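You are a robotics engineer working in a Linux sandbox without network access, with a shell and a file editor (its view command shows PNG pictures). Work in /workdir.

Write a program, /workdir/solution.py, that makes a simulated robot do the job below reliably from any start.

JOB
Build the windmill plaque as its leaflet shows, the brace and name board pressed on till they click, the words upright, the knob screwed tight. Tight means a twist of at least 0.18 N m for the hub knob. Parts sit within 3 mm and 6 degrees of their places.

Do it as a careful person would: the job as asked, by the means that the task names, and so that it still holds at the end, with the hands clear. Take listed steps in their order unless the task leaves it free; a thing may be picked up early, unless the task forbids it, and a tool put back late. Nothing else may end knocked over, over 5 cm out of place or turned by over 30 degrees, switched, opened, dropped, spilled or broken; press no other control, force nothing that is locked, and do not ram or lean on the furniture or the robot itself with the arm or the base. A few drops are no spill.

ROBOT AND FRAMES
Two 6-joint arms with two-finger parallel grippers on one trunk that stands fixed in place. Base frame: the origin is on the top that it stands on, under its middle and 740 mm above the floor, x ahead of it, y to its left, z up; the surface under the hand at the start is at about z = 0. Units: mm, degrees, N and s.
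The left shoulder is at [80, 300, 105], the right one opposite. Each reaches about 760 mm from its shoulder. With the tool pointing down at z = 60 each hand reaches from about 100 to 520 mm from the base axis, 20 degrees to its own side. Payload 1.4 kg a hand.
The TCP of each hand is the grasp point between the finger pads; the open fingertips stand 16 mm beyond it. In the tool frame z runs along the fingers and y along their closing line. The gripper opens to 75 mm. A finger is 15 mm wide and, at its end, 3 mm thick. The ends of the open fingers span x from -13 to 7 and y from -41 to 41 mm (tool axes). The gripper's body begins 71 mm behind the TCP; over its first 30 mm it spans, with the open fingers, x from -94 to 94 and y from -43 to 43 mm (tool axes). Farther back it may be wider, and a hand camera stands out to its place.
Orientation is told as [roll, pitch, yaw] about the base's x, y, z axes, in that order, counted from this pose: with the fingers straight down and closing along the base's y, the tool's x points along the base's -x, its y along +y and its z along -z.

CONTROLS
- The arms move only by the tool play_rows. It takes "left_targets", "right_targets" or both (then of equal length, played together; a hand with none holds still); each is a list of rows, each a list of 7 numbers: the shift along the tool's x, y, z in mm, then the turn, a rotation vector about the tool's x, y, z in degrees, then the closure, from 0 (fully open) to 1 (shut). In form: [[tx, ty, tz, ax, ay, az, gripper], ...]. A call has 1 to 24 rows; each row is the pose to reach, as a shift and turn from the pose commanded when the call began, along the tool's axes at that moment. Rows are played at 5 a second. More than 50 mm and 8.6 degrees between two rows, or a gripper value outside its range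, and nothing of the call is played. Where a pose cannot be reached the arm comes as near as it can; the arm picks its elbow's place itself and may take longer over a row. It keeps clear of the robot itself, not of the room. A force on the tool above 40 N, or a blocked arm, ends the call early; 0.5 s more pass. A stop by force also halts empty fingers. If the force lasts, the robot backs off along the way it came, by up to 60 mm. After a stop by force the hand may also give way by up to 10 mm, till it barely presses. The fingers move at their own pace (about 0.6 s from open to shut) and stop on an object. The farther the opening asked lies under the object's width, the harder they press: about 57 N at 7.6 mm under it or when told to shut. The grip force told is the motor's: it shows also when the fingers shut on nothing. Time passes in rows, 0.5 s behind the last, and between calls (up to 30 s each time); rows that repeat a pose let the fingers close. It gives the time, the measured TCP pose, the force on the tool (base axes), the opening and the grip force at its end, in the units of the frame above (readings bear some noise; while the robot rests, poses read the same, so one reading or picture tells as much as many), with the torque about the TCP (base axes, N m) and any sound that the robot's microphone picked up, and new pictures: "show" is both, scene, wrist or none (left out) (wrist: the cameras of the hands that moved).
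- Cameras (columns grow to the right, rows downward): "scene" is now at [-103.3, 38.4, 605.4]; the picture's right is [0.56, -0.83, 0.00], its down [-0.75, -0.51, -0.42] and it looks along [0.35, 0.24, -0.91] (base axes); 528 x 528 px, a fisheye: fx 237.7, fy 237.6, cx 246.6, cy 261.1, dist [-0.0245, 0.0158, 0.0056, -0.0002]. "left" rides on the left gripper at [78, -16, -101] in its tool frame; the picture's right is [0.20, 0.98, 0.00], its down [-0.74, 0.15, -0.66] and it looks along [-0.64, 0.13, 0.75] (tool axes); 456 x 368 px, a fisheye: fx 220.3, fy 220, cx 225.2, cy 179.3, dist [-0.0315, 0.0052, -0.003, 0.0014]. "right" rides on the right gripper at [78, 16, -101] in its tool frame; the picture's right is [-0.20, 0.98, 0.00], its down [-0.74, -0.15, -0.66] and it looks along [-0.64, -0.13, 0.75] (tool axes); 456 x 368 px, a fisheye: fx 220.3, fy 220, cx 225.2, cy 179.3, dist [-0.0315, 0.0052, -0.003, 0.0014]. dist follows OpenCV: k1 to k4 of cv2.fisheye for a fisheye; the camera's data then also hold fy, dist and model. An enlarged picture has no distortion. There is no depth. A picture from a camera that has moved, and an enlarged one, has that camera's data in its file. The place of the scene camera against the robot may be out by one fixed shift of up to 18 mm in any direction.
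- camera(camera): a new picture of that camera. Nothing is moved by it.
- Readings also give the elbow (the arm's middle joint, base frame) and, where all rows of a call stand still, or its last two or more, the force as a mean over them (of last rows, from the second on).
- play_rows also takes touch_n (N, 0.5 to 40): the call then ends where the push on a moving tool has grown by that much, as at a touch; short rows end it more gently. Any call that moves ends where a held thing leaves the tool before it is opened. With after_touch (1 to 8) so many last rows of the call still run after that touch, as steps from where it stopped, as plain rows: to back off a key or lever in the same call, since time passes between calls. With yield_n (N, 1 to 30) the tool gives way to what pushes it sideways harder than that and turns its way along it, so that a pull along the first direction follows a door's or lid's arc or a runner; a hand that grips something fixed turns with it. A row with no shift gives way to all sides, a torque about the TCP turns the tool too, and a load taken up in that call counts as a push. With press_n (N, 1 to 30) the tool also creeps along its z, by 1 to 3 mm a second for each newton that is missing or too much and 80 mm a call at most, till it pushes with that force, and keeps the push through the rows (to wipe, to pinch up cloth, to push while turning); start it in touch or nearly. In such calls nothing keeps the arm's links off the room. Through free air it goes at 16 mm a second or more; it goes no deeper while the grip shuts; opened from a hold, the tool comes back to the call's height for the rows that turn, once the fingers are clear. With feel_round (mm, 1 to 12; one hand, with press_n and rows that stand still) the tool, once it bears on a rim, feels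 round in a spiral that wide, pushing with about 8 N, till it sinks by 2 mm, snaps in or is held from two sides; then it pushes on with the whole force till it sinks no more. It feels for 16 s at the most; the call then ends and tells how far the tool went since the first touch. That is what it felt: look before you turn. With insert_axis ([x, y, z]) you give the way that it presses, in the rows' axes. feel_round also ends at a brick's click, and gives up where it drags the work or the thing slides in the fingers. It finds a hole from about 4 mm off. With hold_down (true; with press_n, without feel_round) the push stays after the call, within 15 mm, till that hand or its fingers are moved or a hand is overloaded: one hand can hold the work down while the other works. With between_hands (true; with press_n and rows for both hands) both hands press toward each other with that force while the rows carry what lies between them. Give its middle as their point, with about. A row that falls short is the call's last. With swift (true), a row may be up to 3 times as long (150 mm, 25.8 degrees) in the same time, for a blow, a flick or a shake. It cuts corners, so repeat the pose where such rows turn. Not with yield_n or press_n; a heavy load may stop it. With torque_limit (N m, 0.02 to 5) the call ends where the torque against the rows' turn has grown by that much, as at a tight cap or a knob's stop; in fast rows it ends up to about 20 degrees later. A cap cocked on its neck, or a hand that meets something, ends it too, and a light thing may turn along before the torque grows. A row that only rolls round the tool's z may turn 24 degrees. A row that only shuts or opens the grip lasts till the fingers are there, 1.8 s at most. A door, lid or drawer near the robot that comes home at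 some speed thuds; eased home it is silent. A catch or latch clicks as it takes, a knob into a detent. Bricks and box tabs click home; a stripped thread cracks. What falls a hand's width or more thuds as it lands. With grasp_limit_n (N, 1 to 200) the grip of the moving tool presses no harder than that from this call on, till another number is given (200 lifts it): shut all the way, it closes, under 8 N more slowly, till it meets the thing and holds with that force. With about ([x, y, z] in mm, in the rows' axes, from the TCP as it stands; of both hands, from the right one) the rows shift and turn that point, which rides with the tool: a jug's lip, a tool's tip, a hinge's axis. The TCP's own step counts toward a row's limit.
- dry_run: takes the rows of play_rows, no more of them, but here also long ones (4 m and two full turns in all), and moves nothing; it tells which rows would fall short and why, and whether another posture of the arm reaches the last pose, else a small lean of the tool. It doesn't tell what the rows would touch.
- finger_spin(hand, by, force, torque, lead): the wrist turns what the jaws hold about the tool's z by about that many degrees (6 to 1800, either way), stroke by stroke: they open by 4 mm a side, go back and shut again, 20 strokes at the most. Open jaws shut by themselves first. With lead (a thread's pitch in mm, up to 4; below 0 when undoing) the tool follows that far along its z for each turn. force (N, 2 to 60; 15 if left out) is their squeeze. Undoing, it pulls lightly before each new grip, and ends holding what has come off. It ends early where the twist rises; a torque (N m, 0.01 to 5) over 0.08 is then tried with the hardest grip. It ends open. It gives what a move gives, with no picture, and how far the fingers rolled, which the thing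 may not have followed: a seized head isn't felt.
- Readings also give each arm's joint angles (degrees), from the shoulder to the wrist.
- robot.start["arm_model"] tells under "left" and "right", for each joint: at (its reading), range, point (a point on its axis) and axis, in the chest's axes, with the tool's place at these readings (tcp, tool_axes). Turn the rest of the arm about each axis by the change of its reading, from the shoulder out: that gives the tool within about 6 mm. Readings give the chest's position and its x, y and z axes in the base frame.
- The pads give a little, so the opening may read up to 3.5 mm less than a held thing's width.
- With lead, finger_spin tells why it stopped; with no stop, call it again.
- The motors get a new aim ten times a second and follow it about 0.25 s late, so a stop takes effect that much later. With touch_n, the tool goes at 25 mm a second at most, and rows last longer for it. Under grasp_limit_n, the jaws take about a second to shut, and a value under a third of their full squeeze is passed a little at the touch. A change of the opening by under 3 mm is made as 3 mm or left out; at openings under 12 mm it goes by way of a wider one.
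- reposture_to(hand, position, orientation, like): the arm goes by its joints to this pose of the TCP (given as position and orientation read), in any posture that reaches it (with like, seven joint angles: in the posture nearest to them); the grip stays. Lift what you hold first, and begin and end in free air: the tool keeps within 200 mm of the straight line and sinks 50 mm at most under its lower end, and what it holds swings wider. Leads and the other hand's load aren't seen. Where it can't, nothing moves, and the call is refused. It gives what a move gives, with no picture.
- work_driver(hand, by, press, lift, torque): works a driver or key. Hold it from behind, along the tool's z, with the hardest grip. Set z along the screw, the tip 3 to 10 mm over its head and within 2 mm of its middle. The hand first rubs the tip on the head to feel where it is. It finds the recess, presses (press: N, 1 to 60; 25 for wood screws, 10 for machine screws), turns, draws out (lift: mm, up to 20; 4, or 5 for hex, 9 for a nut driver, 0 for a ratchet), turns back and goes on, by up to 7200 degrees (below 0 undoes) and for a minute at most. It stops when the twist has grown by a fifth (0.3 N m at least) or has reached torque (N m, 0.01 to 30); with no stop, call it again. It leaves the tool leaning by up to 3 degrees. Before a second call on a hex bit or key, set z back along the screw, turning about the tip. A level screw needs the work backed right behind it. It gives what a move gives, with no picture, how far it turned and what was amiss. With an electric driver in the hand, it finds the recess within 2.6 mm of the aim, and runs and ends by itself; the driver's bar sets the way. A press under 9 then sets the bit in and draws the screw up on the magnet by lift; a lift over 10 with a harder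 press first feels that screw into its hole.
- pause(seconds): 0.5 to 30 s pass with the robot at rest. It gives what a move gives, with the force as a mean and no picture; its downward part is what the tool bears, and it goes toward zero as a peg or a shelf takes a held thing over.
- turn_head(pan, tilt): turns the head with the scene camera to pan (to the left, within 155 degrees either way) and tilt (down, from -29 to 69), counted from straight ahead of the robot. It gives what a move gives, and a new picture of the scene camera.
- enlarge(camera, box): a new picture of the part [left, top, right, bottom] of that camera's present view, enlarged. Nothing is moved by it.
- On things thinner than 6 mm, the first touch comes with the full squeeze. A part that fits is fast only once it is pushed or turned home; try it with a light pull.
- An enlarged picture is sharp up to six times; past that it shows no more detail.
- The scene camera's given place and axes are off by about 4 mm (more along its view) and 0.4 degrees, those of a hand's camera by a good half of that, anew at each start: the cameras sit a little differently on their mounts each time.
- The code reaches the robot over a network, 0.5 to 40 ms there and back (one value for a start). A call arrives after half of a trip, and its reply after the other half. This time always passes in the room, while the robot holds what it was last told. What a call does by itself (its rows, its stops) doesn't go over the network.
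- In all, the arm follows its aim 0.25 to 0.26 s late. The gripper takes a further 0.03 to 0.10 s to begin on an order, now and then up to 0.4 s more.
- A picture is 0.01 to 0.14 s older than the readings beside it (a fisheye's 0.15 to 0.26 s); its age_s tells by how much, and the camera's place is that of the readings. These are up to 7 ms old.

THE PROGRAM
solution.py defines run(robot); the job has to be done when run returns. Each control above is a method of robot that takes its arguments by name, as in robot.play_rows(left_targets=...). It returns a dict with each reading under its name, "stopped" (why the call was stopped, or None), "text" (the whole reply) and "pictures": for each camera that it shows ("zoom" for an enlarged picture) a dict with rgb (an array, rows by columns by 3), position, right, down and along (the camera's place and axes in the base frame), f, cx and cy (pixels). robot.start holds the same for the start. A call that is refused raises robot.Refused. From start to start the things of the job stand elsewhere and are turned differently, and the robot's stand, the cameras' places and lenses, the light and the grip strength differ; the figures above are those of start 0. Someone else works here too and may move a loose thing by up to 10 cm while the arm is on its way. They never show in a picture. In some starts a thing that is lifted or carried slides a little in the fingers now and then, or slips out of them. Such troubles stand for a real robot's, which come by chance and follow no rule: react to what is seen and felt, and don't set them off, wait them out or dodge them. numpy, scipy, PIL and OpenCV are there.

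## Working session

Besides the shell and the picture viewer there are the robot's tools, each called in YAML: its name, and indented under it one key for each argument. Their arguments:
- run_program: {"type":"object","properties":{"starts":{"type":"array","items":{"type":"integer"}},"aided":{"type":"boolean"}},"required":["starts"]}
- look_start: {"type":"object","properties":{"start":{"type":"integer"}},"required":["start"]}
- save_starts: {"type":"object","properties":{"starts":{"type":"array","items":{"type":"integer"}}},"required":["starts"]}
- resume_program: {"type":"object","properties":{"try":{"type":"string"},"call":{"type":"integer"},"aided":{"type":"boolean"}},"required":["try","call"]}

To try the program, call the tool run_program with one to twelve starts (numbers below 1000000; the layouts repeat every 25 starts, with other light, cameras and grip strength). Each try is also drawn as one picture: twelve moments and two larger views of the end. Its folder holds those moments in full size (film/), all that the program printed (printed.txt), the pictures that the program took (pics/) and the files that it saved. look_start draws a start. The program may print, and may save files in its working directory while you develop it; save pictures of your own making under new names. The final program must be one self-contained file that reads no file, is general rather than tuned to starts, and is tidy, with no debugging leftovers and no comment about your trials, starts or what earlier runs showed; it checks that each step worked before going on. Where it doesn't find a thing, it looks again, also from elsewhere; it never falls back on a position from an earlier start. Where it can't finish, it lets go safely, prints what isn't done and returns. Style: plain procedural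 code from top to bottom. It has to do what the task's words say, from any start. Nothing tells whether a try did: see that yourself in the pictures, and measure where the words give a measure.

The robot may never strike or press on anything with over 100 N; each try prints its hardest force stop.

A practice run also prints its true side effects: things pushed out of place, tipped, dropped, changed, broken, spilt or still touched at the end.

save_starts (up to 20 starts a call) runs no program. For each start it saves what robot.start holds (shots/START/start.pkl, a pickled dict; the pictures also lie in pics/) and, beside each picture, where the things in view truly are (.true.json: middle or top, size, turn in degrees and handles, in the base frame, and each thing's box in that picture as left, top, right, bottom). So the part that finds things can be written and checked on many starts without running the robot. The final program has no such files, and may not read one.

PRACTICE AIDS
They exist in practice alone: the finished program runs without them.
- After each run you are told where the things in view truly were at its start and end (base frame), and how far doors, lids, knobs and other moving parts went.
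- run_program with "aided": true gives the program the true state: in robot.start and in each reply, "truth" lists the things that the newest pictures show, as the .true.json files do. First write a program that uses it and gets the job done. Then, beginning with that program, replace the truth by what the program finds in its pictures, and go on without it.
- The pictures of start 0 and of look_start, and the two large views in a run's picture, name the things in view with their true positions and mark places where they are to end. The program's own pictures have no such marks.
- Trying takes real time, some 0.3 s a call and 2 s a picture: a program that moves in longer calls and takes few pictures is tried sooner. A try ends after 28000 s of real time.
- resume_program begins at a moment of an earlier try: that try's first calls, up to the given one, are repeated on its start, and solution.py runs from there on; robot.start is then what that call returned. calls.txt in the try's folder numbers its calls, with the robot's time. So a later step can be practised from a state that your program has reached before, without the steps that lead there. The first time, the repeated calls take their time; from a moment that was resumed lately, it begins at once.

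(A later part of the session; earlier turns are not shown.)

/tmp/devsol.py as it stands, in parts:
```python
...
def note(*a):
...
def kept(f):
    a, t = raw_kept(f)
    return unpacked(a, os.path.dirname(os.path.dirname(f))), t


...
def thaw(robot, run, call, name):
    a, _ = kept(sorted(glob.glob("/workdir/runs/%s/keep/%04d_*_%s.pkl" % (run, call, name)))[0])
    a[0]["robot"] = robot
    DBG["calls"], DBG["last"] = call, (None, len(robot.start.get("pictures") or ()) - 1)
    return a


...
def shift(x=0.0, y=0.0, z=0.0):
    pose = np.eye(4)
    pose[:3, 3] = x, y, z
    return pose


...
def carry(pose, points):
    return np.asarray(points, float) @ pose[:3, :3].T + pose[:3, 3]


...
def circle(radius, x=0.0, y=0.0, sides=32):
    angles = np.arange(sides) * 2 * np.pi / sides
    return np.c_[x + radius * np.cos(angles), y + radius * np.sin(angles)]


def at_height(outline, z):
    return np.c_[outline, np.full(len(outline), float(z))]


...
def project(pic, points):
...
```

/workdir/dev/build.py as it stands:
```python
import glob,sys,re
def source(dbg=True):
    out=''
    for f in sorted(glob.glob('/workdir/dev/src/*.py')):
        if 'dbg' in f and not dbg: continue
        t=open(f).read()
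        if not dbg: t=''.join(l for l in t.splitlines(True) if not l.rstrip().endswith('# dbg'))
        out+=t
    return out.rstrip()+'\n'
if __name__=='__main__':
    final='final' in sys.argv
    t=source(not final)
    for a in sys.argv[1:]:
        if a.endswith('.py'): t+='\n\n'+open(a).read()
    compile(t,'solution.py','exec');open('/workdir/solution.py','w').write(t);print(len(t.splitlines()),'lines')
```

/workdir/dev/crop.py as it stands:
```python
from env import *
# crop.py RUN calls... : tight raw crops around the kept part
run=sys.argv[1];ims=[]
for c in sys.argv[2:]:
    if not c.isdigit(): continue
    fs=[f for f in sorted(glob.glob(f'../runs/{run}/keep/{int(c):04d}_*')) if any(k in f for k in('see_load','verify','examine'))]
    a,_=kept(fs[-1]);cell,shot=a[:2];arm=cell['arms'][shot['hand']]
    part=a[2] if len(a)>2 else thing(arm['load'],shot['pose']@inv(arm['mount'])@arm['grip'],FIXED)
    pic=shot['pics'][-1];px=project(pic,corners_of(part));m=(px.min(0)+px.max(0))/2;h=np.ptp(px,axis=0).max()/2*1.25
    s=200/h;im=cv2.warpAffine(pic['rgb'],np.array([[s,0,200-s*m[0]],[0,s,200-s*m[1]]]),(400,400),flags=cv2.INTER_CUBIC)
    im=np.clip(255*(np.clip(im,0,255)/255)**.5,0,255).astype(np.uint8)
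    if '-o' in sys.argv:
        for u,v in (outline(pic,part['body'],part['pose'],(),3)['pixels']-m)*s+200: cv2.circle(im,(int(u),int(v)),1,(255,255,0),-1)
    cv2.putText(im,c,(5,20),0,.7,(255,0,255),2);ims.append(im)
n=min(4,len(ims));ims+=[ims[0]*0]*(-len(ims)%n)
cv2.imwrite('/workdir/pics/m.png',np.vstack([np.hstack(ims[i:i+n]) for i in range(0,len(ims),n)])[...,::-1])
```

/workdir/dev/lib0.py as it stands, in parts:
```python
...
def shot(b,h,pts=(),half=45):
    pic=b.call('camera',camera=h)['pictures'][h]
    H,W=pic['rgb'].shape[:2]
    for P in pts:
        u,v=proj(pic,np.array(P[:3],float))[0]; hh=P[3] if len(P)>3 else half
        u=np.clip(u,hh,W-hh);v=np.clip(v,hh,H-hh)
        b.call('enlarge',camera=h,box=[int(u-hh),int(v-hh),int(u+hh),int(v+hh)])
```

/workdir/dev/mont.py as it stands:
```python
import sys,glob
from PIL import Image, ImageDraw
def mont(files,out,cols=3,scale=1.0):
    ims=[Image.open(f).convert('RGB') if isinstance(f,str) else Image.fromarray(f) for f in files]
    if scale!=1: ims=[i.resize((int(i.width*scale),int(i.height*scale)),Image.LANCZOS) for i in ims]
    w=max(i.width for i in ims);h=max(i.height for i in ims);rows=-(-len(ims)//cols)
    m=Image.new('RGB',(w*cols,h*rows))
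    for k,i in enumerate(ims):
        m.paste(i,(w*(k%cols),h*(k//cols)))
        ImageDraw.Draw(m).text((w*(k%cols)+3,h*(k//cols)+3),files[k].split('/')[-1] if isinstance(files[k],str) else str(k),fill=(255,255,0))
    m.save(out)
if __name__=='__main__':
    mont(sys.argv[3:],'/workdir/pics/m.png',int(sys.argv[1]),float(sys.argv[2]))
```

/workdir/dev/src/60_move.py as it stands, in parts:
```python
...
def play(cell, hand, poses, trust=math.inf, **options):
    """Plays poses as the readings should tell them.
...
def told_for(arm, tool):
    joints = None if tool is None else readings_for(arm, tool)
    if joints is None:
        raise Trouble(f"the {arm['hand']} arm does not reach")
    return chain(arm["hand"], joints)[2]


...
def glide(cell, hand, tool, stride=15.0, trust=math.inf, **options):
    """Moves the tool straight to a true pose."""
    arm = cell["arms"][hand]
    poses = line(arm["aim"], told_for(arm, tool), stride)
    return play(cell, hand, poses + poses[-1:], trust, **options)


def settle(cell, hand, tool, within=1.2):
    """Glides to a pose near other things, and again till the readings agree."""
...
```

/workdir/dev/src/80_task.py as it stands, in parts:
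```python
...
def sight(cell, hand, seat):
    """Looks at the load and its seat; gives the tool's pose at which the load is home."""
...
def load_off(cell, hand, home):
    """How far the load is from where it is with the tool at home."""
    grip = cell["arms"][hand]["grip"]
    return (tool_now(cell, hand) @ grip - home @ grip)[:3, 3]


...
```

run_program:
  starts: [1,2]

```text
start 1: the program ran to its end; ended at 708 s after 682 calls; force stops 0; side effects: windmill vane is still touched; picture: runs/016_start1/film.png
truly, at the start (base frame, mm): pallet plaque middle [340.0, -20.0, 52.0], turned -90.0 degrees; tower leg middle [430.0, 181.0, 15.0], turned -1.0 degrees; tower leg middle [430.0, 135.0, 15.0], turned 1.0 degrees; slotted wheel middle [477.0, 385.0, 17.0], turned 150.0 degrees; red windmill sail middle [201.0, -196.0, 19.0], turned 1.0 degrees; silver windmill sail middle [479.0, -220.0, 19.0], turned -85.0 degrees; red windmill sail middle [221.0, -350.0, 19.0], turned -87.0 degrees; silver windmill sail middle [307.0, -220.0, 19.0], turned -89.0 degrees; red windmill sail middle [307.0, -350.0, 19.0], turned -91.0 degrees; silver windmill sail middle [258.0, -444.0, 19.0], turned 179.0 degrees; red windmill sail middle [393.0, -220.0, 19.0], turned -95.0 degrees; silver windmill sail middle [409.0, -366.0, 19.0], turned 3.0 degrees; white hub cover middle [216.0, 358.0, 15.0], turned -103.0 degrees; tower brace middle [305.0, 175.0, 15.0], turned -86.0 degrees; red name board middle [290.0, 320.0, 15.0], turned -93.0 degrees; hub knob middle [167.0, 156.0, 20.0], turned -110.0 degrees
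truly, at the end (base frame, mm): pallet plaque middle [343.0, -118.0, 52.0], turned -107.0 degrees; tower leg middle [287.0, -67.0, 31.0], turned -32.0 degrees; tower leg middle [268.0, -127.0, 31.0], turned -2.0 degrees; slotted wheel middle [349.0, -184.0, 47.0], turned 81.0 degrees; red windmill sail middle [201.0, -204.0, 20.0], turned -13.0 degrees; silver windmill sail middle [471.0, -298.0, 19.0], turned -34.0 degrees; red windmill sail middle [272.0, -336.0, 147.0], turned -9.0 degrees; silver windmill sail middle [298.0, -267.0, 19.0], turned -76.0 degrees; red windmill sail middle [308.0, -357.0, 19.0], turned -91.0 degrees; silver windmill sail middle [258.0, -444.0, 19.0], turned 179.0 degrees; red windmill sail middle [374.0, -299.0, 19.0], turned -96.0 degrees; silver windmill sail middle [409.0, -366.0, 19.0], turned 3.0 degrees; white hub cover middle [216.0, 358.0, 15.0], turned -103.0 degrees; tower brace middle [268.0, -94.0, 43.0], turned -107.0 degrees; red name board middle [222.0, -80.0, 43.0], turned -107.0 degrees; hub knob middle [167.0, 156.0, 20.0], turned -110.0 degrees

start 2: the program ran to its end; ended at 297 s after 300 calls; force stops 0; side effects: none; picture: runs/016_start2/film.png
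truly, at the start (base frame, mm): pallet plaque middle [340.0, -119.0, 52.0], turned -89.0 degrees; tower leg middle [428.0, 82.0, 15.0], turned 0.0 degrees; tower leg middle [428.0, 36.0, 15.0], turned 2.0 degrees; slotted wheel middle [465.0, 263.0, 17.0], turned -105.0 degrees; red windmill sail middle [206.0, -328.0, 19.0], turned 159.0 degrees; silver windmill sail middle [481.0, -318.0, 19.0], turned -84.0 degrees; red windmill sail middle [193.0, -448.0, 19.0], turned 86.0 degrees; silver windmill sail middle [309.0, -320.0, 19.0], turned -88.0 degrees; red windmill sail middle [320.0, -521.0, 19.0], turned 73.0 degrees; silver windmill sail middle [412.0, -430.0, 19.0], turned 82.0 degrees; red windmill sail middle [395.0, -319.0, 19.0], turned -94.0 degrees; silver windmill sail middle [517.0, -469.0, 19.0], turned 42.0 degrees; white hub cover middle [217.0, 284.0, 15.0], turned -45.0 degrees; tower brace middle [303.0, 75.0, 15.0], turned -85.0 degrees; red name board middle [204.0, 203.0, 15.0], turned -9.0 degrees; hub knob middle [220.0, 144.0, 24.0], turned 10.0 degrees
truly, at the end (base frame, mm): pallet plaque middle [340.0, -120.0, 52.0], turned -89.0 degrees; tower leg middle [271.0, -89.0, 31.0], turned -15.0 degrees; tower leg middle [273.0, -152.0, 31.0], turned 16.0 degrees; slotted wheel middle [465.0, 263.0, 17.0], turned -105.0 degrees; red windmill sail middle [206.0, -328.0, 19.0], turned 159.0 degrees; silver windmill sail middle [481.0, -318.0, 19.0], turned -84.0 degrees; red windmill sail middle [193.0, -448.0, 19.0], turned 86.0 degrees; silver windmill sail middle [309.0, -320.0, 19.0], turned -88.0 degrees; red windmill sail middle [320.0, -521.0, 19.0], turned 73.0 degrees; silver windmill sail middle [412.0, -430.0, 19.0],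 turned 82.0 degrees; red windmill sail middle [395.0, -319.0, 19.0], turned -94.0 degrees; silver windmill sail middle [517.0, -469.0, 19.0], turned 42.0 degrees; white hub cover middle [217.0, 284.0, 15.0], turned -45.0 degrees; tower brace middle [262.0, -121.0, 43.0], turned -89.0 degrees; red name board middle [214.0, -121.0, 43.0], turned -89.0 degrees; hub knob middle [220.0, 144.0, 24.0], turned 10.0 degrees
```

```bash
. /workdir/dev/rc; du -sh ../runs/016*; ./lg 016_start1 0 700 'TROUBLE|plan|verify|try|facing|picked|stopped' | cut -c1-150 | head -70; echo; ./lg 016_start2 0 700 'TROUBLE|plan|verify|try|facing|picked|stopped' | cut -c1-150 | head -60
```

```text
89M	../runs/016_start1
45M	../runs/016_start2
[16] plan leg [4.9] [422.61 167.08 8.99] left direct
[20] facing leg 0.99 0.08
[20] plan leg [5.0, -1.1] [422.9 166.66 9.01] left direct
[24] facing leg 0.98 0.07
[28] facing leg 0.97 0.08
[29] picked leg [0.69 -0.41 -1.18 0.09 -0.11 0.19] 12.90
[40] try [0. 0.] [-1.15 0.34]
[53] verify leg 171 0.89 [-0.12 0.62 0.12 1.17 0.11 0.25]
[53] plan leg [5.6] [422.27 120.41 8.97] left direct
[56] facing leg 0.95 0.06
[56] plan leg [-0.4] [422.53 120.75 9. ] left direct
[60] facing leg 0.95 0.07
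[64] facing leg 0.73 0.09
[65] picked leg [-0.59 0.64 -0.02 0.01 -0.18 -0.09] 12.90
[76] try [0. 0.] [1.11 0.08]
[85] try [-0.5 0. ] [-1.12 -0.11]
[98] verify leg 141 0.88 [-1.04 -0.33 -0.21 0.21 0.14 0.09]
[98] plan brace [1.4] [297.96 161.23 8.98] left direct
[101] plan brace [-4.6] [297.8 161.32 8.96] left direct
[110] picked brace [-0.13 -1.65 -0.15 -0.15 0.01 0.14] 13.30
[121] try [0. 0.] [-0.37 0.88]
[134] try [0. -0.5] [0.39 0.02]
[144] try [0. -1.] [-0.04 -1.06]
[159] verify brace 212 0.88 [0.27 -0.34 0.06 0.29 -0.41 0.17]
[159] plan name board [1.6] [283.94 307.67 8.99] left direct
[163] facing name board -0.04 0.89
[163] plan name board [-4.2] [283.76 307.06 9.01] left direct
[168] facing name board 0.66 0.05
[172] facing name board 0.64 0.06
[173] picked name board [-1.33 -0.89 -0.07 -0.01 -0.12 0.02] 27.40
[183] try [0. 0.] [0.4 -0.14]
[197] verify name board 262 0.89 [0.23 -0.27 0.05 -0.08 -0.67 0.18]
[197] plan wheel [6.2] [471.46 369.97 9.09] left direct
[201] facing wheel 0.28 0.38
[201] plan wheel [-0.8] [471.47 370.27 9.12] left direct
[205] facing wheel 0.24 0.07
[209] facing wheel 0.00 0.00
[210] picked wheel [-1.06 -0.18 0.09 0.13 -0.09 0.08] 54.00
[229] try [0. 0.] [-0.42 0.14]
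[241] verify wheel 1139 0.80 [-0.52 0.51 1.07 -0.16 -0.05 -0.11]
[241] plan red sail [inf, 25.3, inf, 27.9, 27.4, 20.9] [209.01 -362.51 9. ] right relay
[245] plan red sail [7.3, 25.0, 5.5, -0.6] [209.34 -362.85 9.03] right direct
[254] picked red sail [0.92 -0.06 1.25 0.06 0.2 -0.19] 9.10
[263] try [0. 0.] [0.23 0.6 ]
[268] TROUBLE the red sail does not sit in the fingers
[277] plan red sail [11.3, 28.9, 9.8, 0.6] [220. 150. 9.] right direct
[280] plan red sail [11.3, 28.9, 9.9, -5.4] [221.94 149.17 8.97] right direct
[289] picked red sail [-0.3 -0.84 0.42 -0.09 -0.11 0.14] 9.10
[298] try [0. 0.] [0.74 -0.19]
[303] TROUBLE the red sail does not sit in the fingers
[313] plan red sail [15.3, 32.8, 13.8, 4.6] [220. 150. 9.] right direct
[316] plan red sail [15.3, 32.8, 13.9, -1.4] [220.92 148.16 8.97] right direct
[325] picked red sail [-0.96 0.94 0.55 -0.08 0.2 0.25] 9.10
[334] try [0. 0.] [0.24 -0.44]
[339] TROUBLE the red sail does not sit in the fingers
[348] plan red sail [19.3, 36.8, 17.7, 8.4] [220. 150. 9.] right direct
[351] plan red sail [19.3, 36.8, 17.9, 2.6] [220.87 150.61 8.97] right direct
[360] picked red sail [-1.55 0.63 -0.29 0. 0.1 -0.01] 9.10
[369] try [0. 0.] [0.15 -0.1 ]
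[374] TROUBLE the red sail does not sit in the fingers
[383] plan red sail [23.3, 40.8, 21.6, 12.4] [220. 150. 9.] right direct
[386] plan red sail [23.3, 40.8, 21.8, 6.5] [218.97 148.46 8.97] right direct
[395] picked red sail [-0.28 0.3 1.37 0.17 -0.02 -0.12] 9.10
[404] try [0. 0.] [-0.46 -0.13]
[409] TROUBLE the red sail does not sit in the fingers
[419] plan red sail [27.3, 44.9, 25.8, 16.5, 43.2, 48.6, 42.3, 63.2] [220. 150. 9.] right direct
[422] plan red sail [27.3, 44.9, 25.8, 10.5] [218.31 147.89 8.97] right direct
[431] picked red sail [-0.45 0.31 0.41 0.03 -0.03 0.38] 9.10
[442] try [0. 0.] [0.96 -0.34]
[447] TROUBLE the red sail does not sit in the fingers

[18] plan leg [14.8, 7.5] [436.55 33.89 8.99] right direct
[21] facing leg 1.00 0.18
[21] plan leg [14.8, 1.5] [436.64 34.08 9. ] right direct
[25] facing leg 1.00 0.17
[29] facing leg 0.99 0.19
[30] picked leg [0.66 -0.53 0.75 0.16 0.32 -0.15] 12.90
[38] try [0. 0.] [-0.33 0.52]
[51] verify leg 134 0.93 [0.57 0.04 0.18 -0.48 -0.28 0.05]
[51] plan leg [15.6, 18.4] [435.61 79.62 8.96] right direct
[54] facing leg 0.99 0.12
[54] plan leg [9.6] [436. 79.91 8.99] right direct
[58] facing leg 1.00 0.12
[62] facing leg 0.98 0.11
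[63] picked leg [-0.2 1.11 0.15 -0.24 -0.12 -0.15] 13.00
[71] try [0. 0.] [0.56 0.45]
[84] verify leg 147 0.94 [0.03 0.24 0.1 -0.06 -0.3 -0.27]
[84] plan brace [3.8] [311.01 72.41 8.98] right direct
[87] plan brace [-2.9] [310.81 72.46 9. ] right direct
[97] picked brace [0.28 1.19 0.76 -0.07 -0.06 -0.14] 13.20
[105] try [0. 0.] [-0.36 -0.22]
[115] try [0.5 0.5] [0.95 0.51]
[126] try [0. -1.5] [0.34 -1.86]
[136] try [0. 1.5] [0.03 1.1 ]
[146] try [-0.5 -1. ] [-0.01 -1.46]
[156] try [0.5 2.5] [0.52 2.29]
[170] verify brace 226 0.90 [-0.29 0.2 0.32 -0.61 -0.75 -0. ]
[170] plan name board [25.5, 16.7] [212.18 199.98 9. ] left relay
[174] facing name board 0.05 0.71
[174] plan name board [18.2, 12.7] [211.93 200.13 9. ] left relay
[178] facing name board 0.70 0.05
[182] facing name board 0.67 0.05
[183] picked name board [0.62 -0.87 -0.1 0.07 0.03 -0.12] 27.20
[192] plan name board [-4.4] [280. 30. 9.] left direct
[195] facing name board 0.73 0.04
[195] plan name board [-10.4] [279.45 30.82 8.98] left direct
[199] facing name board 0.72 0.04
[203] facing name board 0.63 0.07
[204] picked name board [1.24 0.08 -1.26 0.17 0.05 0.11] 27.10
[212] try [0. 0.] [0.03 -0.38]
[226] verify name board 263 0.93 [0.09 -0.44 -0.04 -0.17 0.28 -0. ]
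[226] plan wheel [17.8, inf] [471.84 259.91 9.02] left direct
[229] facing wheel 0.00 0.00
[229] plan wheel [4.9] [472.07 260.82 9.13] left direct
[233] facing wheel 0.00 0.00
[233] TROUBLE it is not sure which way round the wheel lies
[235] plan wheel [10.8] [472.08 260.92 9.02] left direct
[239] facing wheel 0.00 0.00
[239] TROUBLE it is not sure which way round the wheel lies
[241] plan wheel [14.1] [472.12 261.02 9.04] left direct
[245] facing wheel 0.00 0.00
[245] TROUBLE it is not sure which way round the wheel lies
[247] plan wheel [18.3, 33.5] [472.17 261.01 9.07] left direct
[251] facing wheel 0.00 0.00
[251] TROUBLE it is not sure which way round the wheel lies
[253] plan wheel [21.8, 37.5] [472.03 261.09 9.05] left direct
[257] facing wheel 0.00 0.00
[257] TROUBLE it is not sure which way round the wheel lies
[259] plan wheel [26.1, 41.5] [472.02 260.88 9.07] left direct
[263] facing wheel 0.00 0.00
[263] TROUBLE it is not sure which way round the wheel lies
```

```bash
. /workdir/dev/rc; ./lg 016_start1 254 278 | cut -c1-150; ./lg 016_start1 447 700 'TROUBLE|stopped|plan|register 9|route|picked|try' | cut -c1-130 | head -50;  ./lg 016_start2 100 170 'down|off seat|press'| cut -c1-130
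```

```text
[254] picked red sail [0.92 -0.06 1.25 0.06 0.2 -0.19] 9.10
[258] load red sail [(51, 0.9)] [-0.44 0.15 0.07 -0.2 0.33 0.06]
[258] wheel [-0.58 0.3 0.71 -0.01 -0.1 -0.04] 1127 0.67
[258] off seat [-4.81 -1.75 32.94 -0.8 0.64 -0.11]
[261] load red sail [(42, 0.74), (40, 0.81)] [-0.45 -0.16 -0.23 0.1 -0.39 0.28]
[261] wheel [-0.6 0.3 0.66 -0.01 -0.13 -0.02] 1113 0.68
[261] off seat [0.55 1.29 13.94 -0.29 -0.22 -0.06]
[263] try [0. 0.] [0.23 0.6 ]
[264] down 8.33 [0.24 0.66 9.12] [2.1, 2.8, 1.5]
[265] down 2.67 [0.54 0.27 1.57] [3.9, 3.4, -0.7]
[266] down -3.00 [0.56 0.71 -1.35] [3.3, 3.3, 5.4]
[268] load red sail [(5, 0.91), (6, 0.91)] [-0.11 0.02 0.02 -0.04 0.23 0.01]
[268] TROUBLE the red sail does not sit in the fingers
[271] load red sail [(20, 0.87)] [-0.23 -0.11 -0.03 0.04 0.07 -0.05]
[277] plan red sail [11.3, 28.9, 9.8, 0.6] [220. 150. 9.] right direct
[447] TROUBLE the red sail does not sit in the fingers
[448] route right 2 17.83 15.00
[459] plan red sail [31.3, 46.2, 29.7, 20.4, 47.1, 52.6, 46.3, 67.2] [220. 150. 9.] right direct
[459] route right 1 18.00 15.00
[462] plan red sail [31.3, 46.2, 29.7, 14.5] [220.5 148.99 8.97] right direct
[462] route right 1 18.00 15.00
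[471] picked red sail [-0.69 -0.95 0.62 -0.04 0.1 0.05] 9.10
[472] route right 3 11.79 10.79
[479] try [0. 0.] [-0.39 0.01]
[484] TROUBLE the red sail does not sit in the fingers
[485] route right 1 16.02 15.00
[493] plan red sail [35.3, 46.2, 33.7, 24.4, 51.1, 56.6, 50.3, 71.2] [220. 150. 9.] right direct
[493] route right 1 18.00 15.00
[496] plan red sail [35.3, 46.2, 33.7, 18.5, 51.1, 56.6, 50.3, 65.2] [220.69 148.7 8.97] right direct
[496] route right 1 18.00 15.00
[505] picked red sail [0.87 -0.55 1.77 -0.12 0.25 0.26] 9.10
[506] route right 3 11.82 10.82
[514] try [0. 0.] [0.62 -0.41]
[519] TROUBLE the red sail does not sit in the fingers
[520] route right 2 17.80 15.00
[528] plan red sail [39.3, 46.2, 37.9, 28.6, 55.3, 60.7, 54.4, 75.3] [220. 150. 9.] right direct
[528] route right 1 18.00 15.00
[531] plan red sail [39.3, 46.2, 38.0, 22.7, 55.4, 60.8, 54.5, 69.4] [220.4 150.73 8.98] right direct
[531] route right 1 18.00 15.00
[540] picked red sail [-1.02 0.33 0.54 0.03 -0.11 0.11] 9.10
[541] route right 3 11.77 10.77
[548] try [0. 0.] [0.02 0.39]
[558] try [1. -0.5] [1.14 -0.94]
[563] TROUBLE the red sail does not sit in the fingers
[564] route right 1 17.58 15.00
[572] plan red sail [43.3, 46.2, 41.8, 32.6, 59.3, 64.7, 58.4, 79.3] [220. 150. 9.] right direct
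[572] route right 1 18.00 15.00
[575] plan red sail [43.3, 46.2, 41.8, 26.6, 59.3, 64.7, 58.4, 73.3] [217.94 149.57 8.97] right direct
[575] route right 1 18.00 15.00
[584] picked red sail [-1.12 -0.25 0.03 -0.03 -0.09 -0.02] 9.10
[585] route right 3 11.75 10.75
[592] try [0. 0.] [0.07 0.11]
[597] TROUBLE the red sail does not sit in the fingers
[598] route right 1 15.81 15.00
[606] plan red sail [47.3, 46.2, 45.7, 36.4, 63.1, 68.6, 62.3, 83.2] [220. 150. 9.] right direct
[606] route right 1 18.00 15.00
[609] plan red sail [47.3, 46.2, 45.7, 30.5, 63.2, 68.6, 62.3, 77.2] [219.28 148.45 8.97] right direct
[609] route right 1 18.00 15.00
[618] picked red sail [-0.43 -0.14 0.98 0.15 -0.02 -0.03] 9.10
[619] route right 3 11.90 10.90
[629] try [0. 0.] [1.24 0.04]
[634] TROUBLE the red sail does not sit in the fingers
[635] route right 2 17.83 15.00
[643] plan red sail [51.3, 46.2, 49.6, 40.4, 67.0, 72.5, 66.2, 87.1] [220. 150. 9.] right direct
[643] route right 1 18.00 15.00
[101] off seat [-2.06 3.05 32.51 -0.08 -0.04 0.03]
[104] off seat [-0.67 -0.2 14.3 0.22 -0.34 -0.02]
[106] down 6.33 [0.45 -0.33 6.63] [0.5, 2.8, 3.6]
[107] down 1.67 [-0.21 -0.52 5.55] [2.3, 5.1, 15.6]
[108] down -3.00 [-1.43 -1.65 3.64] [-1.3, 4.4, 22.9]
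[110] off seat [0.28 -0.13 5.86 -0.28 -0.45 -0.08]
[114] off seat [-0.73 -2.49 9.43 -0.65 -0.08 -0.31]
[116] down 6.33 [0.1 -0.34 6.87] [0.2, 0.6, 2.3]
[117] down 1.67 [-0.31 -0.95 5.25] [1.9, 2.9, 13.0]
[118] down -3.00 [-1.37 -1.61 3.91] [-1.1, 2.9, 23.4]
[120] off seat [0.04 0.17 5.59 -0.22 -0.03 -0.03]
[124] off seat [-0.19 -0.64 10.74 -0.15 0.03 -0.07]
[127] down 6.33 [-0.29 -0.7 7.23] [-0.5, -0.2, 0.4]
[128] down 1.67 [-0.4 -0.53 6.29] [1.6, 2.9, 13.9]
[129] down -3.00 [-1.42 -1.49 4.87] [0.4, 1.1, 22.4]
[131] off seat [-0.09 -1.89 6.66 -0.23 -0.52 -0.01]
[135] off seat [-1.78 -2.72 10.42 0.29 0.11 0.12]
[137] down 6.33 [0.6 0.08 7.78] [-0.3, 0.0, 0.9]
[138] down 1.67 [0.76 -0.26 6.68] [2.0, 3.0, 14.6]
[139] down -3.00 [-0.54 -1.52 4.56] [0.6, 1.2, 23.2]
[141] off seat [1.41 1.38 6.7 -0.04 -0.33 0.05]
[145] off seat [-0.85 -1.75 11.25 -0.24 -0.11 0.06]
[147] down 6.33 [-0.77 -1. 7.44] [0.7, 2.2, 1.3]
[148] down 1.67 [-0.54 -1.68 6.36] [-1.4, 4.6, 13.5]
[149] down -3.00 [-1.49 -2.55 5.02] [0.0, 4.1, 23.7]
[151] off seat [-1.02 -2.03 6.67 -0.22 -0.17 0.01]
[155] off seat [-0.49 -2.05 11.49 -0.44 0.09 -0.02]
[157] down 6.33 [-0.75 -0.45 6.54] [2.3, 2.0, 1.0]
[158] down 1.67 [-1.27 -0.59 3.32] [-1.5, -0.5, 1.0]
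[159] down -3.00 [-1.46 -0.63 0.41] [0.4, 2.0, 7.6]
[161] off seat [-0.33 0.91 0.38 -0.09 0.27 -0.06]
[162] press 6 [0.02 -0.5 -0.66] [2.1, 2.9, 14.9]
[163] press 9 [-0.28 -1. -2.06] [1.9, 3.0, 19.5] snap
[164] press 12 [-1.18 -2.17 -3.76] [-0.4, 1.2, 24.8] snap
```

```bash
. /workdir/dev/rc; python3 crop.py 016_start2 229 233; cp ../pics/m.png /tmp/a.png; python3 crop.py 016_start1 201 205 ; cp ../pics/m.png /tmp/b.png; cat > crop2.py <<'E'
from env import *
ims=[]
for run,c in [a.split(':') for a in sys.argv[1:]]:
    fs=[f for f in sorted(glob.glob(f'../runs/{run}/keep/{int(c):04d}_*')) if any(k in f for k in('see_load','verify','examine'))]
    a,_=kept(fs[-1]);cell,shot,part=a
    pic=shot['pics'][-1];px=project(pic,carry(part['pose'],at_height(circle(30),10)));m=(px.min(0)+px.max(0))/2;h=np.ptp(px,axis=0).max()/2*1.05
    s=200/h;im=cv2.warpAffine(pic['rgb'],np.array([[s,0,200-s*m[0]],[0,s,200-s*m[1]]]),(400,400),flags=cv2.INTER_CUBIC)
    ims.append(np.clip(255*(np.clip(im,0,255)/255)**.5,0,255).astype(np.uint8))
cv2.imwrite('/workdir/pics/m.png',np.hstack(ims)[...,::-1])
E
python3 crop2.py 016_start2:229 016_start2:233 016_start1:201 016_start1:205
```

```text
(no output)
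```

View /workdir/pics/m.png

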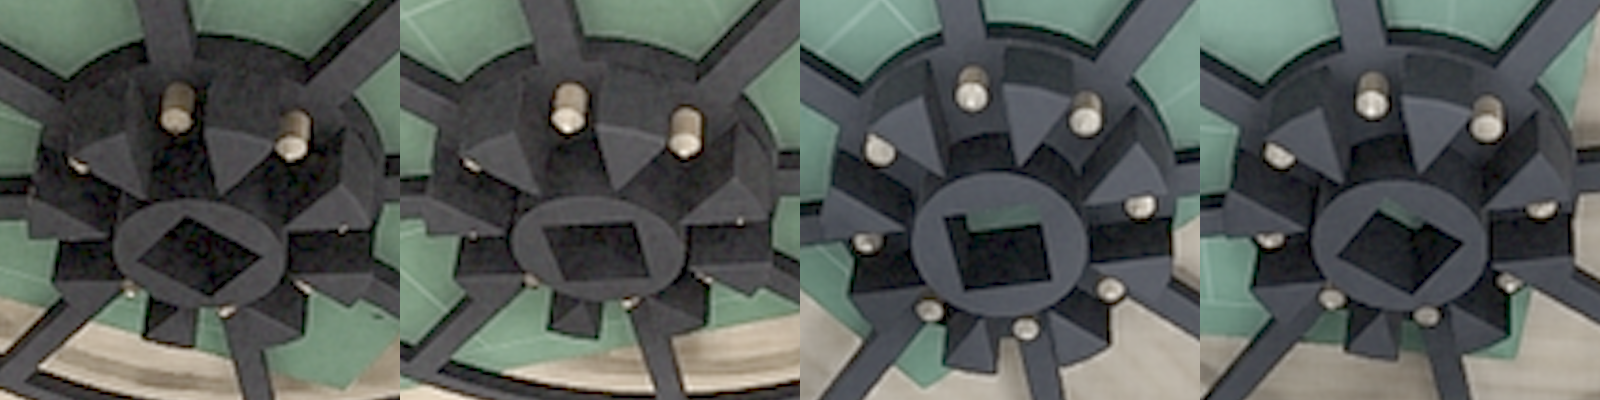

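```bash
. /workdir/dev/rc; ./lg 016_start1 660 700 . | grep -v 'lag \|register\|camera' | cut -c1-130 | tail -8; ls ../runs/016_start2/keep | grep insert; cat > x/scan.py <<'E'
def run(robot):
    cell, hand, seat = thaw(robot, "016_start2", 101, "insert")
    arm = cell["arms"][hand]
    home = sight(cell, hand, seat)
    for dx, dy in [(0, 0), (0, -1), (0, 1), (0, 2), (0, 3), (-1, 1), (1, 1), (-2, 1), (2, 1), (1.5, -0.5), (-1.5, 2.5), (-2.5, 1), (2.5, 1), (0, -1.5), (0, 3.5)]:
        glide(cell, hand, shift(z=13) @ home, 5.0)
        home = sight(cell, hand, seat)
        h = shift(dx, dy) @ home
        settle(cell, hand, shift(z=11) @ h, 0.9)
        up = load_off(cell, hand, home)
        reply = glide(cell, hand, shift(z=3.0) @ h, 3.0, 0.0)
        first = load_off(cell, hand, home); out = []
        for r in (1.5, 2.5, 3.5):
            if load_off(cell, hand, home)[2] < 4.6: break
            ring = [told_for(arm, shift(x, y, 3.0) @ h) for x, y in [*circle(r, sides=8), (r, 0), (0, 0), (0, 0)]]
            reply = play(cell, hand, ring, 0.0)
            out.append(round(float(load_off(cell, hand, home)[2]), 1))
        note("scan", dx, dy, up[:2], first, out, reply[hand + "_force"], cell["heard"])
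        glide(cell, hand, shift(z=12) @ h, 5.0, 0.0)
E
python3 build.py x/scan.py
```

```text
[674] off seat [-0.12 -1.13 15.79 0.12 0.1 0.23]
[676] try [-0.5 0. ] [-0.87 -0.36]
[677] down 8.33 [-0.69 0.45 6.92] [3.4, 2.8, 1.7]
[678] down 2.67 [0.03 0.26 2.12] [3.2, 1.6, 0.2]
[679] down -3.00 [-0.53 0.84 -0.82] [5.8, 4.5, 7.0]
[681] load red sail [(2, 0.94), (13, 0.76)] [0.25 0.01 -0.06 0.01 -0.31 -0.12]
[681] TROUBLE the red sail does not sit in the fingers
[681] route right 1 -2.26 -3.26
0034_0021_insert.pkl
0067_0039_insert.pkl
0101_0057_insert.pkl
0208_0106_insert.pkl
2081 lines
```

resume_program:
  try: "016_start2"
  call: 101

```text
start 2: the program ran to its end; ended at 277 s after 134 calls; force stops 0; side effects: windmill brace is still touched; picture: runs/017_start2/film.png
truly, at the start (base frame, mm): pallet plaque middle [340.0, -119.0, 52.0], turned -89.0 degrees; tower leg middle [428.0, 82.0, 15.0], turned 0.0 degrees; tower leg middle [428.0, 36.0, 15.0], turned 2.0 degrees; slotted wheel middle [465.0, 263.0, 17.0], turned -105.0 degrees; red windmill sail middle [206.0, -328.0, 19.0], turned 159.0 degrees; silver windmill sail middle [481.0, -318.0, 19.0], turned -84.0 degrees; red windmill sail middle [193.0, -448.0, 19.0], turned 86.0 degrees; silver windmill sail middle [309.0, -320.0, 19.0], turned -88.0 degrees; red windmill sail middle [320.0, -521.0, 19.0], turned 73.0 degrees; silver windmill sail middle [412.0, -430.0, 19.0], turned 82.0 degrees; red windmill sail middle [395.0, -319.0, 19.0], turned -94.0 degrees; silver windmill sail middle [517.0, -469.0, 19.0], turned 42.0 degrees; white hub cover middle [217.0, 284.0, 15.0], turned -45.0 degrees; tower brace middle [303.0, 75.0, 15.0], turned -85.0 degrees;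 red name board middle [204.0, 203.0, 15.0], turned -9.0 degrees; hub knob middle [220.0, 144.0, 24.0], turned 10.0 degrees
truly, at the end (base frame, mm): pallet plaque middle [340.0, -120.0, 52.0], turned -89.0 degrees; tower leg middle [271.0, -89.0, 31.0], turned -15.0 degrees; tower leg middle [273.0, -152.0, 31.0], turned 16.0 degrees; slotted wheel middle [465.0, 263.0, 17.0], turned -105.0 degrees; red windmill sail middle [206.0, -328.0, 19.0], turned 159.0 degrees; silver windmill sail middle [481.0, -318.0, 19.0], turned -84.0 degrees; silver windmill sail middle [309.0, -320.0, 19.0], turned -88.0 degrees; silver windmill sail middle [412.0, -430.0, 19.0], turned 82.0 degrees; red windmill sail middle [395.0, -319.0, 19.0], turned -94.0 degrees; white hub cover middle [217.0, 284.0, 15.0], turned -45.0 degrees; tower brace middle [262.0, -117.0, 55.0], turned -90.0 degrees; red name board middle [204.0, 203.0, 15.0], turned -9.0 degrees; hub knob middle [220.0, 144.0, 24.0], turned 10.0 degrees; green project board middle [350.0, -119.0, 5.0], turned -89.0 degrees; tea towel middle [258.0, 493.0, 17.0], its own corners [[384.0, 495.0, 2.0], [289.0, 503.0, 1.0], [135.0, 425.0, 1.0], [207.0, 534.0, 15.0]], 19% lying open; windmill plaque leaflet middle [651.0, -126.0, 133.0], turned -90.0 degrees
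```

```bash
. /workdir/dev/rc; ./lg 017_start2 0 1000 'scan|TROU'; ./lg 017_start2 0 1000 'load' | tail -3
```

```text
[110] scan 0 0 [-0.41 -0.13] [-0.1 -0.57 5.74] [5.0, 1.4] [1.6, 2.0, -0.1]
[122] scan 0 -1 [1.17 -1.17] [0.44 -1.31 6.11] [6.1, 6.3, 6.2] [2.5, 2.2, 7.6]
[129] scan 0 1 [0.1 0.72] [0.14 0.39 3.03] [] [1.1, 1.7, 0.5]
[137] scan 0 2 [0.08 1.4 ] [-0.68 2.45 5.8 ] [5.7, 3.3] [-0.7, -1.6, -0.1]
[144] scan 0 3 [-0.11 2.45] [-0.64 2.39 5.31] [2.7] [-0.9, -2.1, -1.1]
[151] scan -1 1 [-0.76 0.59] [-1.45 1.31 4.79] [3.0] [-0.9, -1.3, 0.4]
[161] scan 1 1 [0.95 1.02] [1.49 1.02 6.53] [6.5, 6.3, 6.6] [1.4, 1.3, 9.7]
[170] scan -2 1 [-2.18 1.26] [-2.32 0.11 6.13] [6.3, 6.3, 6.2] [1.8, 1.1, 9.8]
[180] scan 2 1 [1.92 0.8 ] [2.07 0.46 6.18] [6.0, 6.2, 5.9] [1.3, 0.6, 12.2]
[189] scan 1.50 -0.50 [0.77 -0.79] [0.76 -1.27 5.63] [5.5, 5.5, 2.3] [2.1, 2.1, 0.1]
[199] scan -1.50 2.50 [-1.24 1.88] [-1.35 2.76 6.1 ] [5.9, 6.0, 6.0] [2.6, 1.7, 8.2]
[207] scan -2.50 1 [-2.38 0.5 ] [-1.47 1.31 4.51] [] [0.5, 1.4, 4.5]
[216] scan 2.50 1 [2.27 1.27] [2.44 0.94 6.47] [6.4, 6.4, 6.3] [1.4, 1.7, 9.7]
[225] scan 0 -1.50 [-0.17 -1.03] [-0.79 -1.89 6.09] [6.0, 6.2, 6.0] [1.3, 1.0, 9.4]
[234] scan 0 3.50 [-0.47 3.33] [0.5 2.82 6.21] [6.2, 6.3, 6.1] [1.5, 1.6, 9.2]
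[211] load brace [(156, 0.81)] [-0.39 0.02 -0.16 0.15 0.65 0.25]
[220] load brace [(158, 0.81)] [-0.41 0.03 -0.14 0.02 0.95 0.24]
[229] load brace [(156, 0.76), (166, 0.73)] [0.24 0.04 -0.02 -0.13 0.41 0.11]
```

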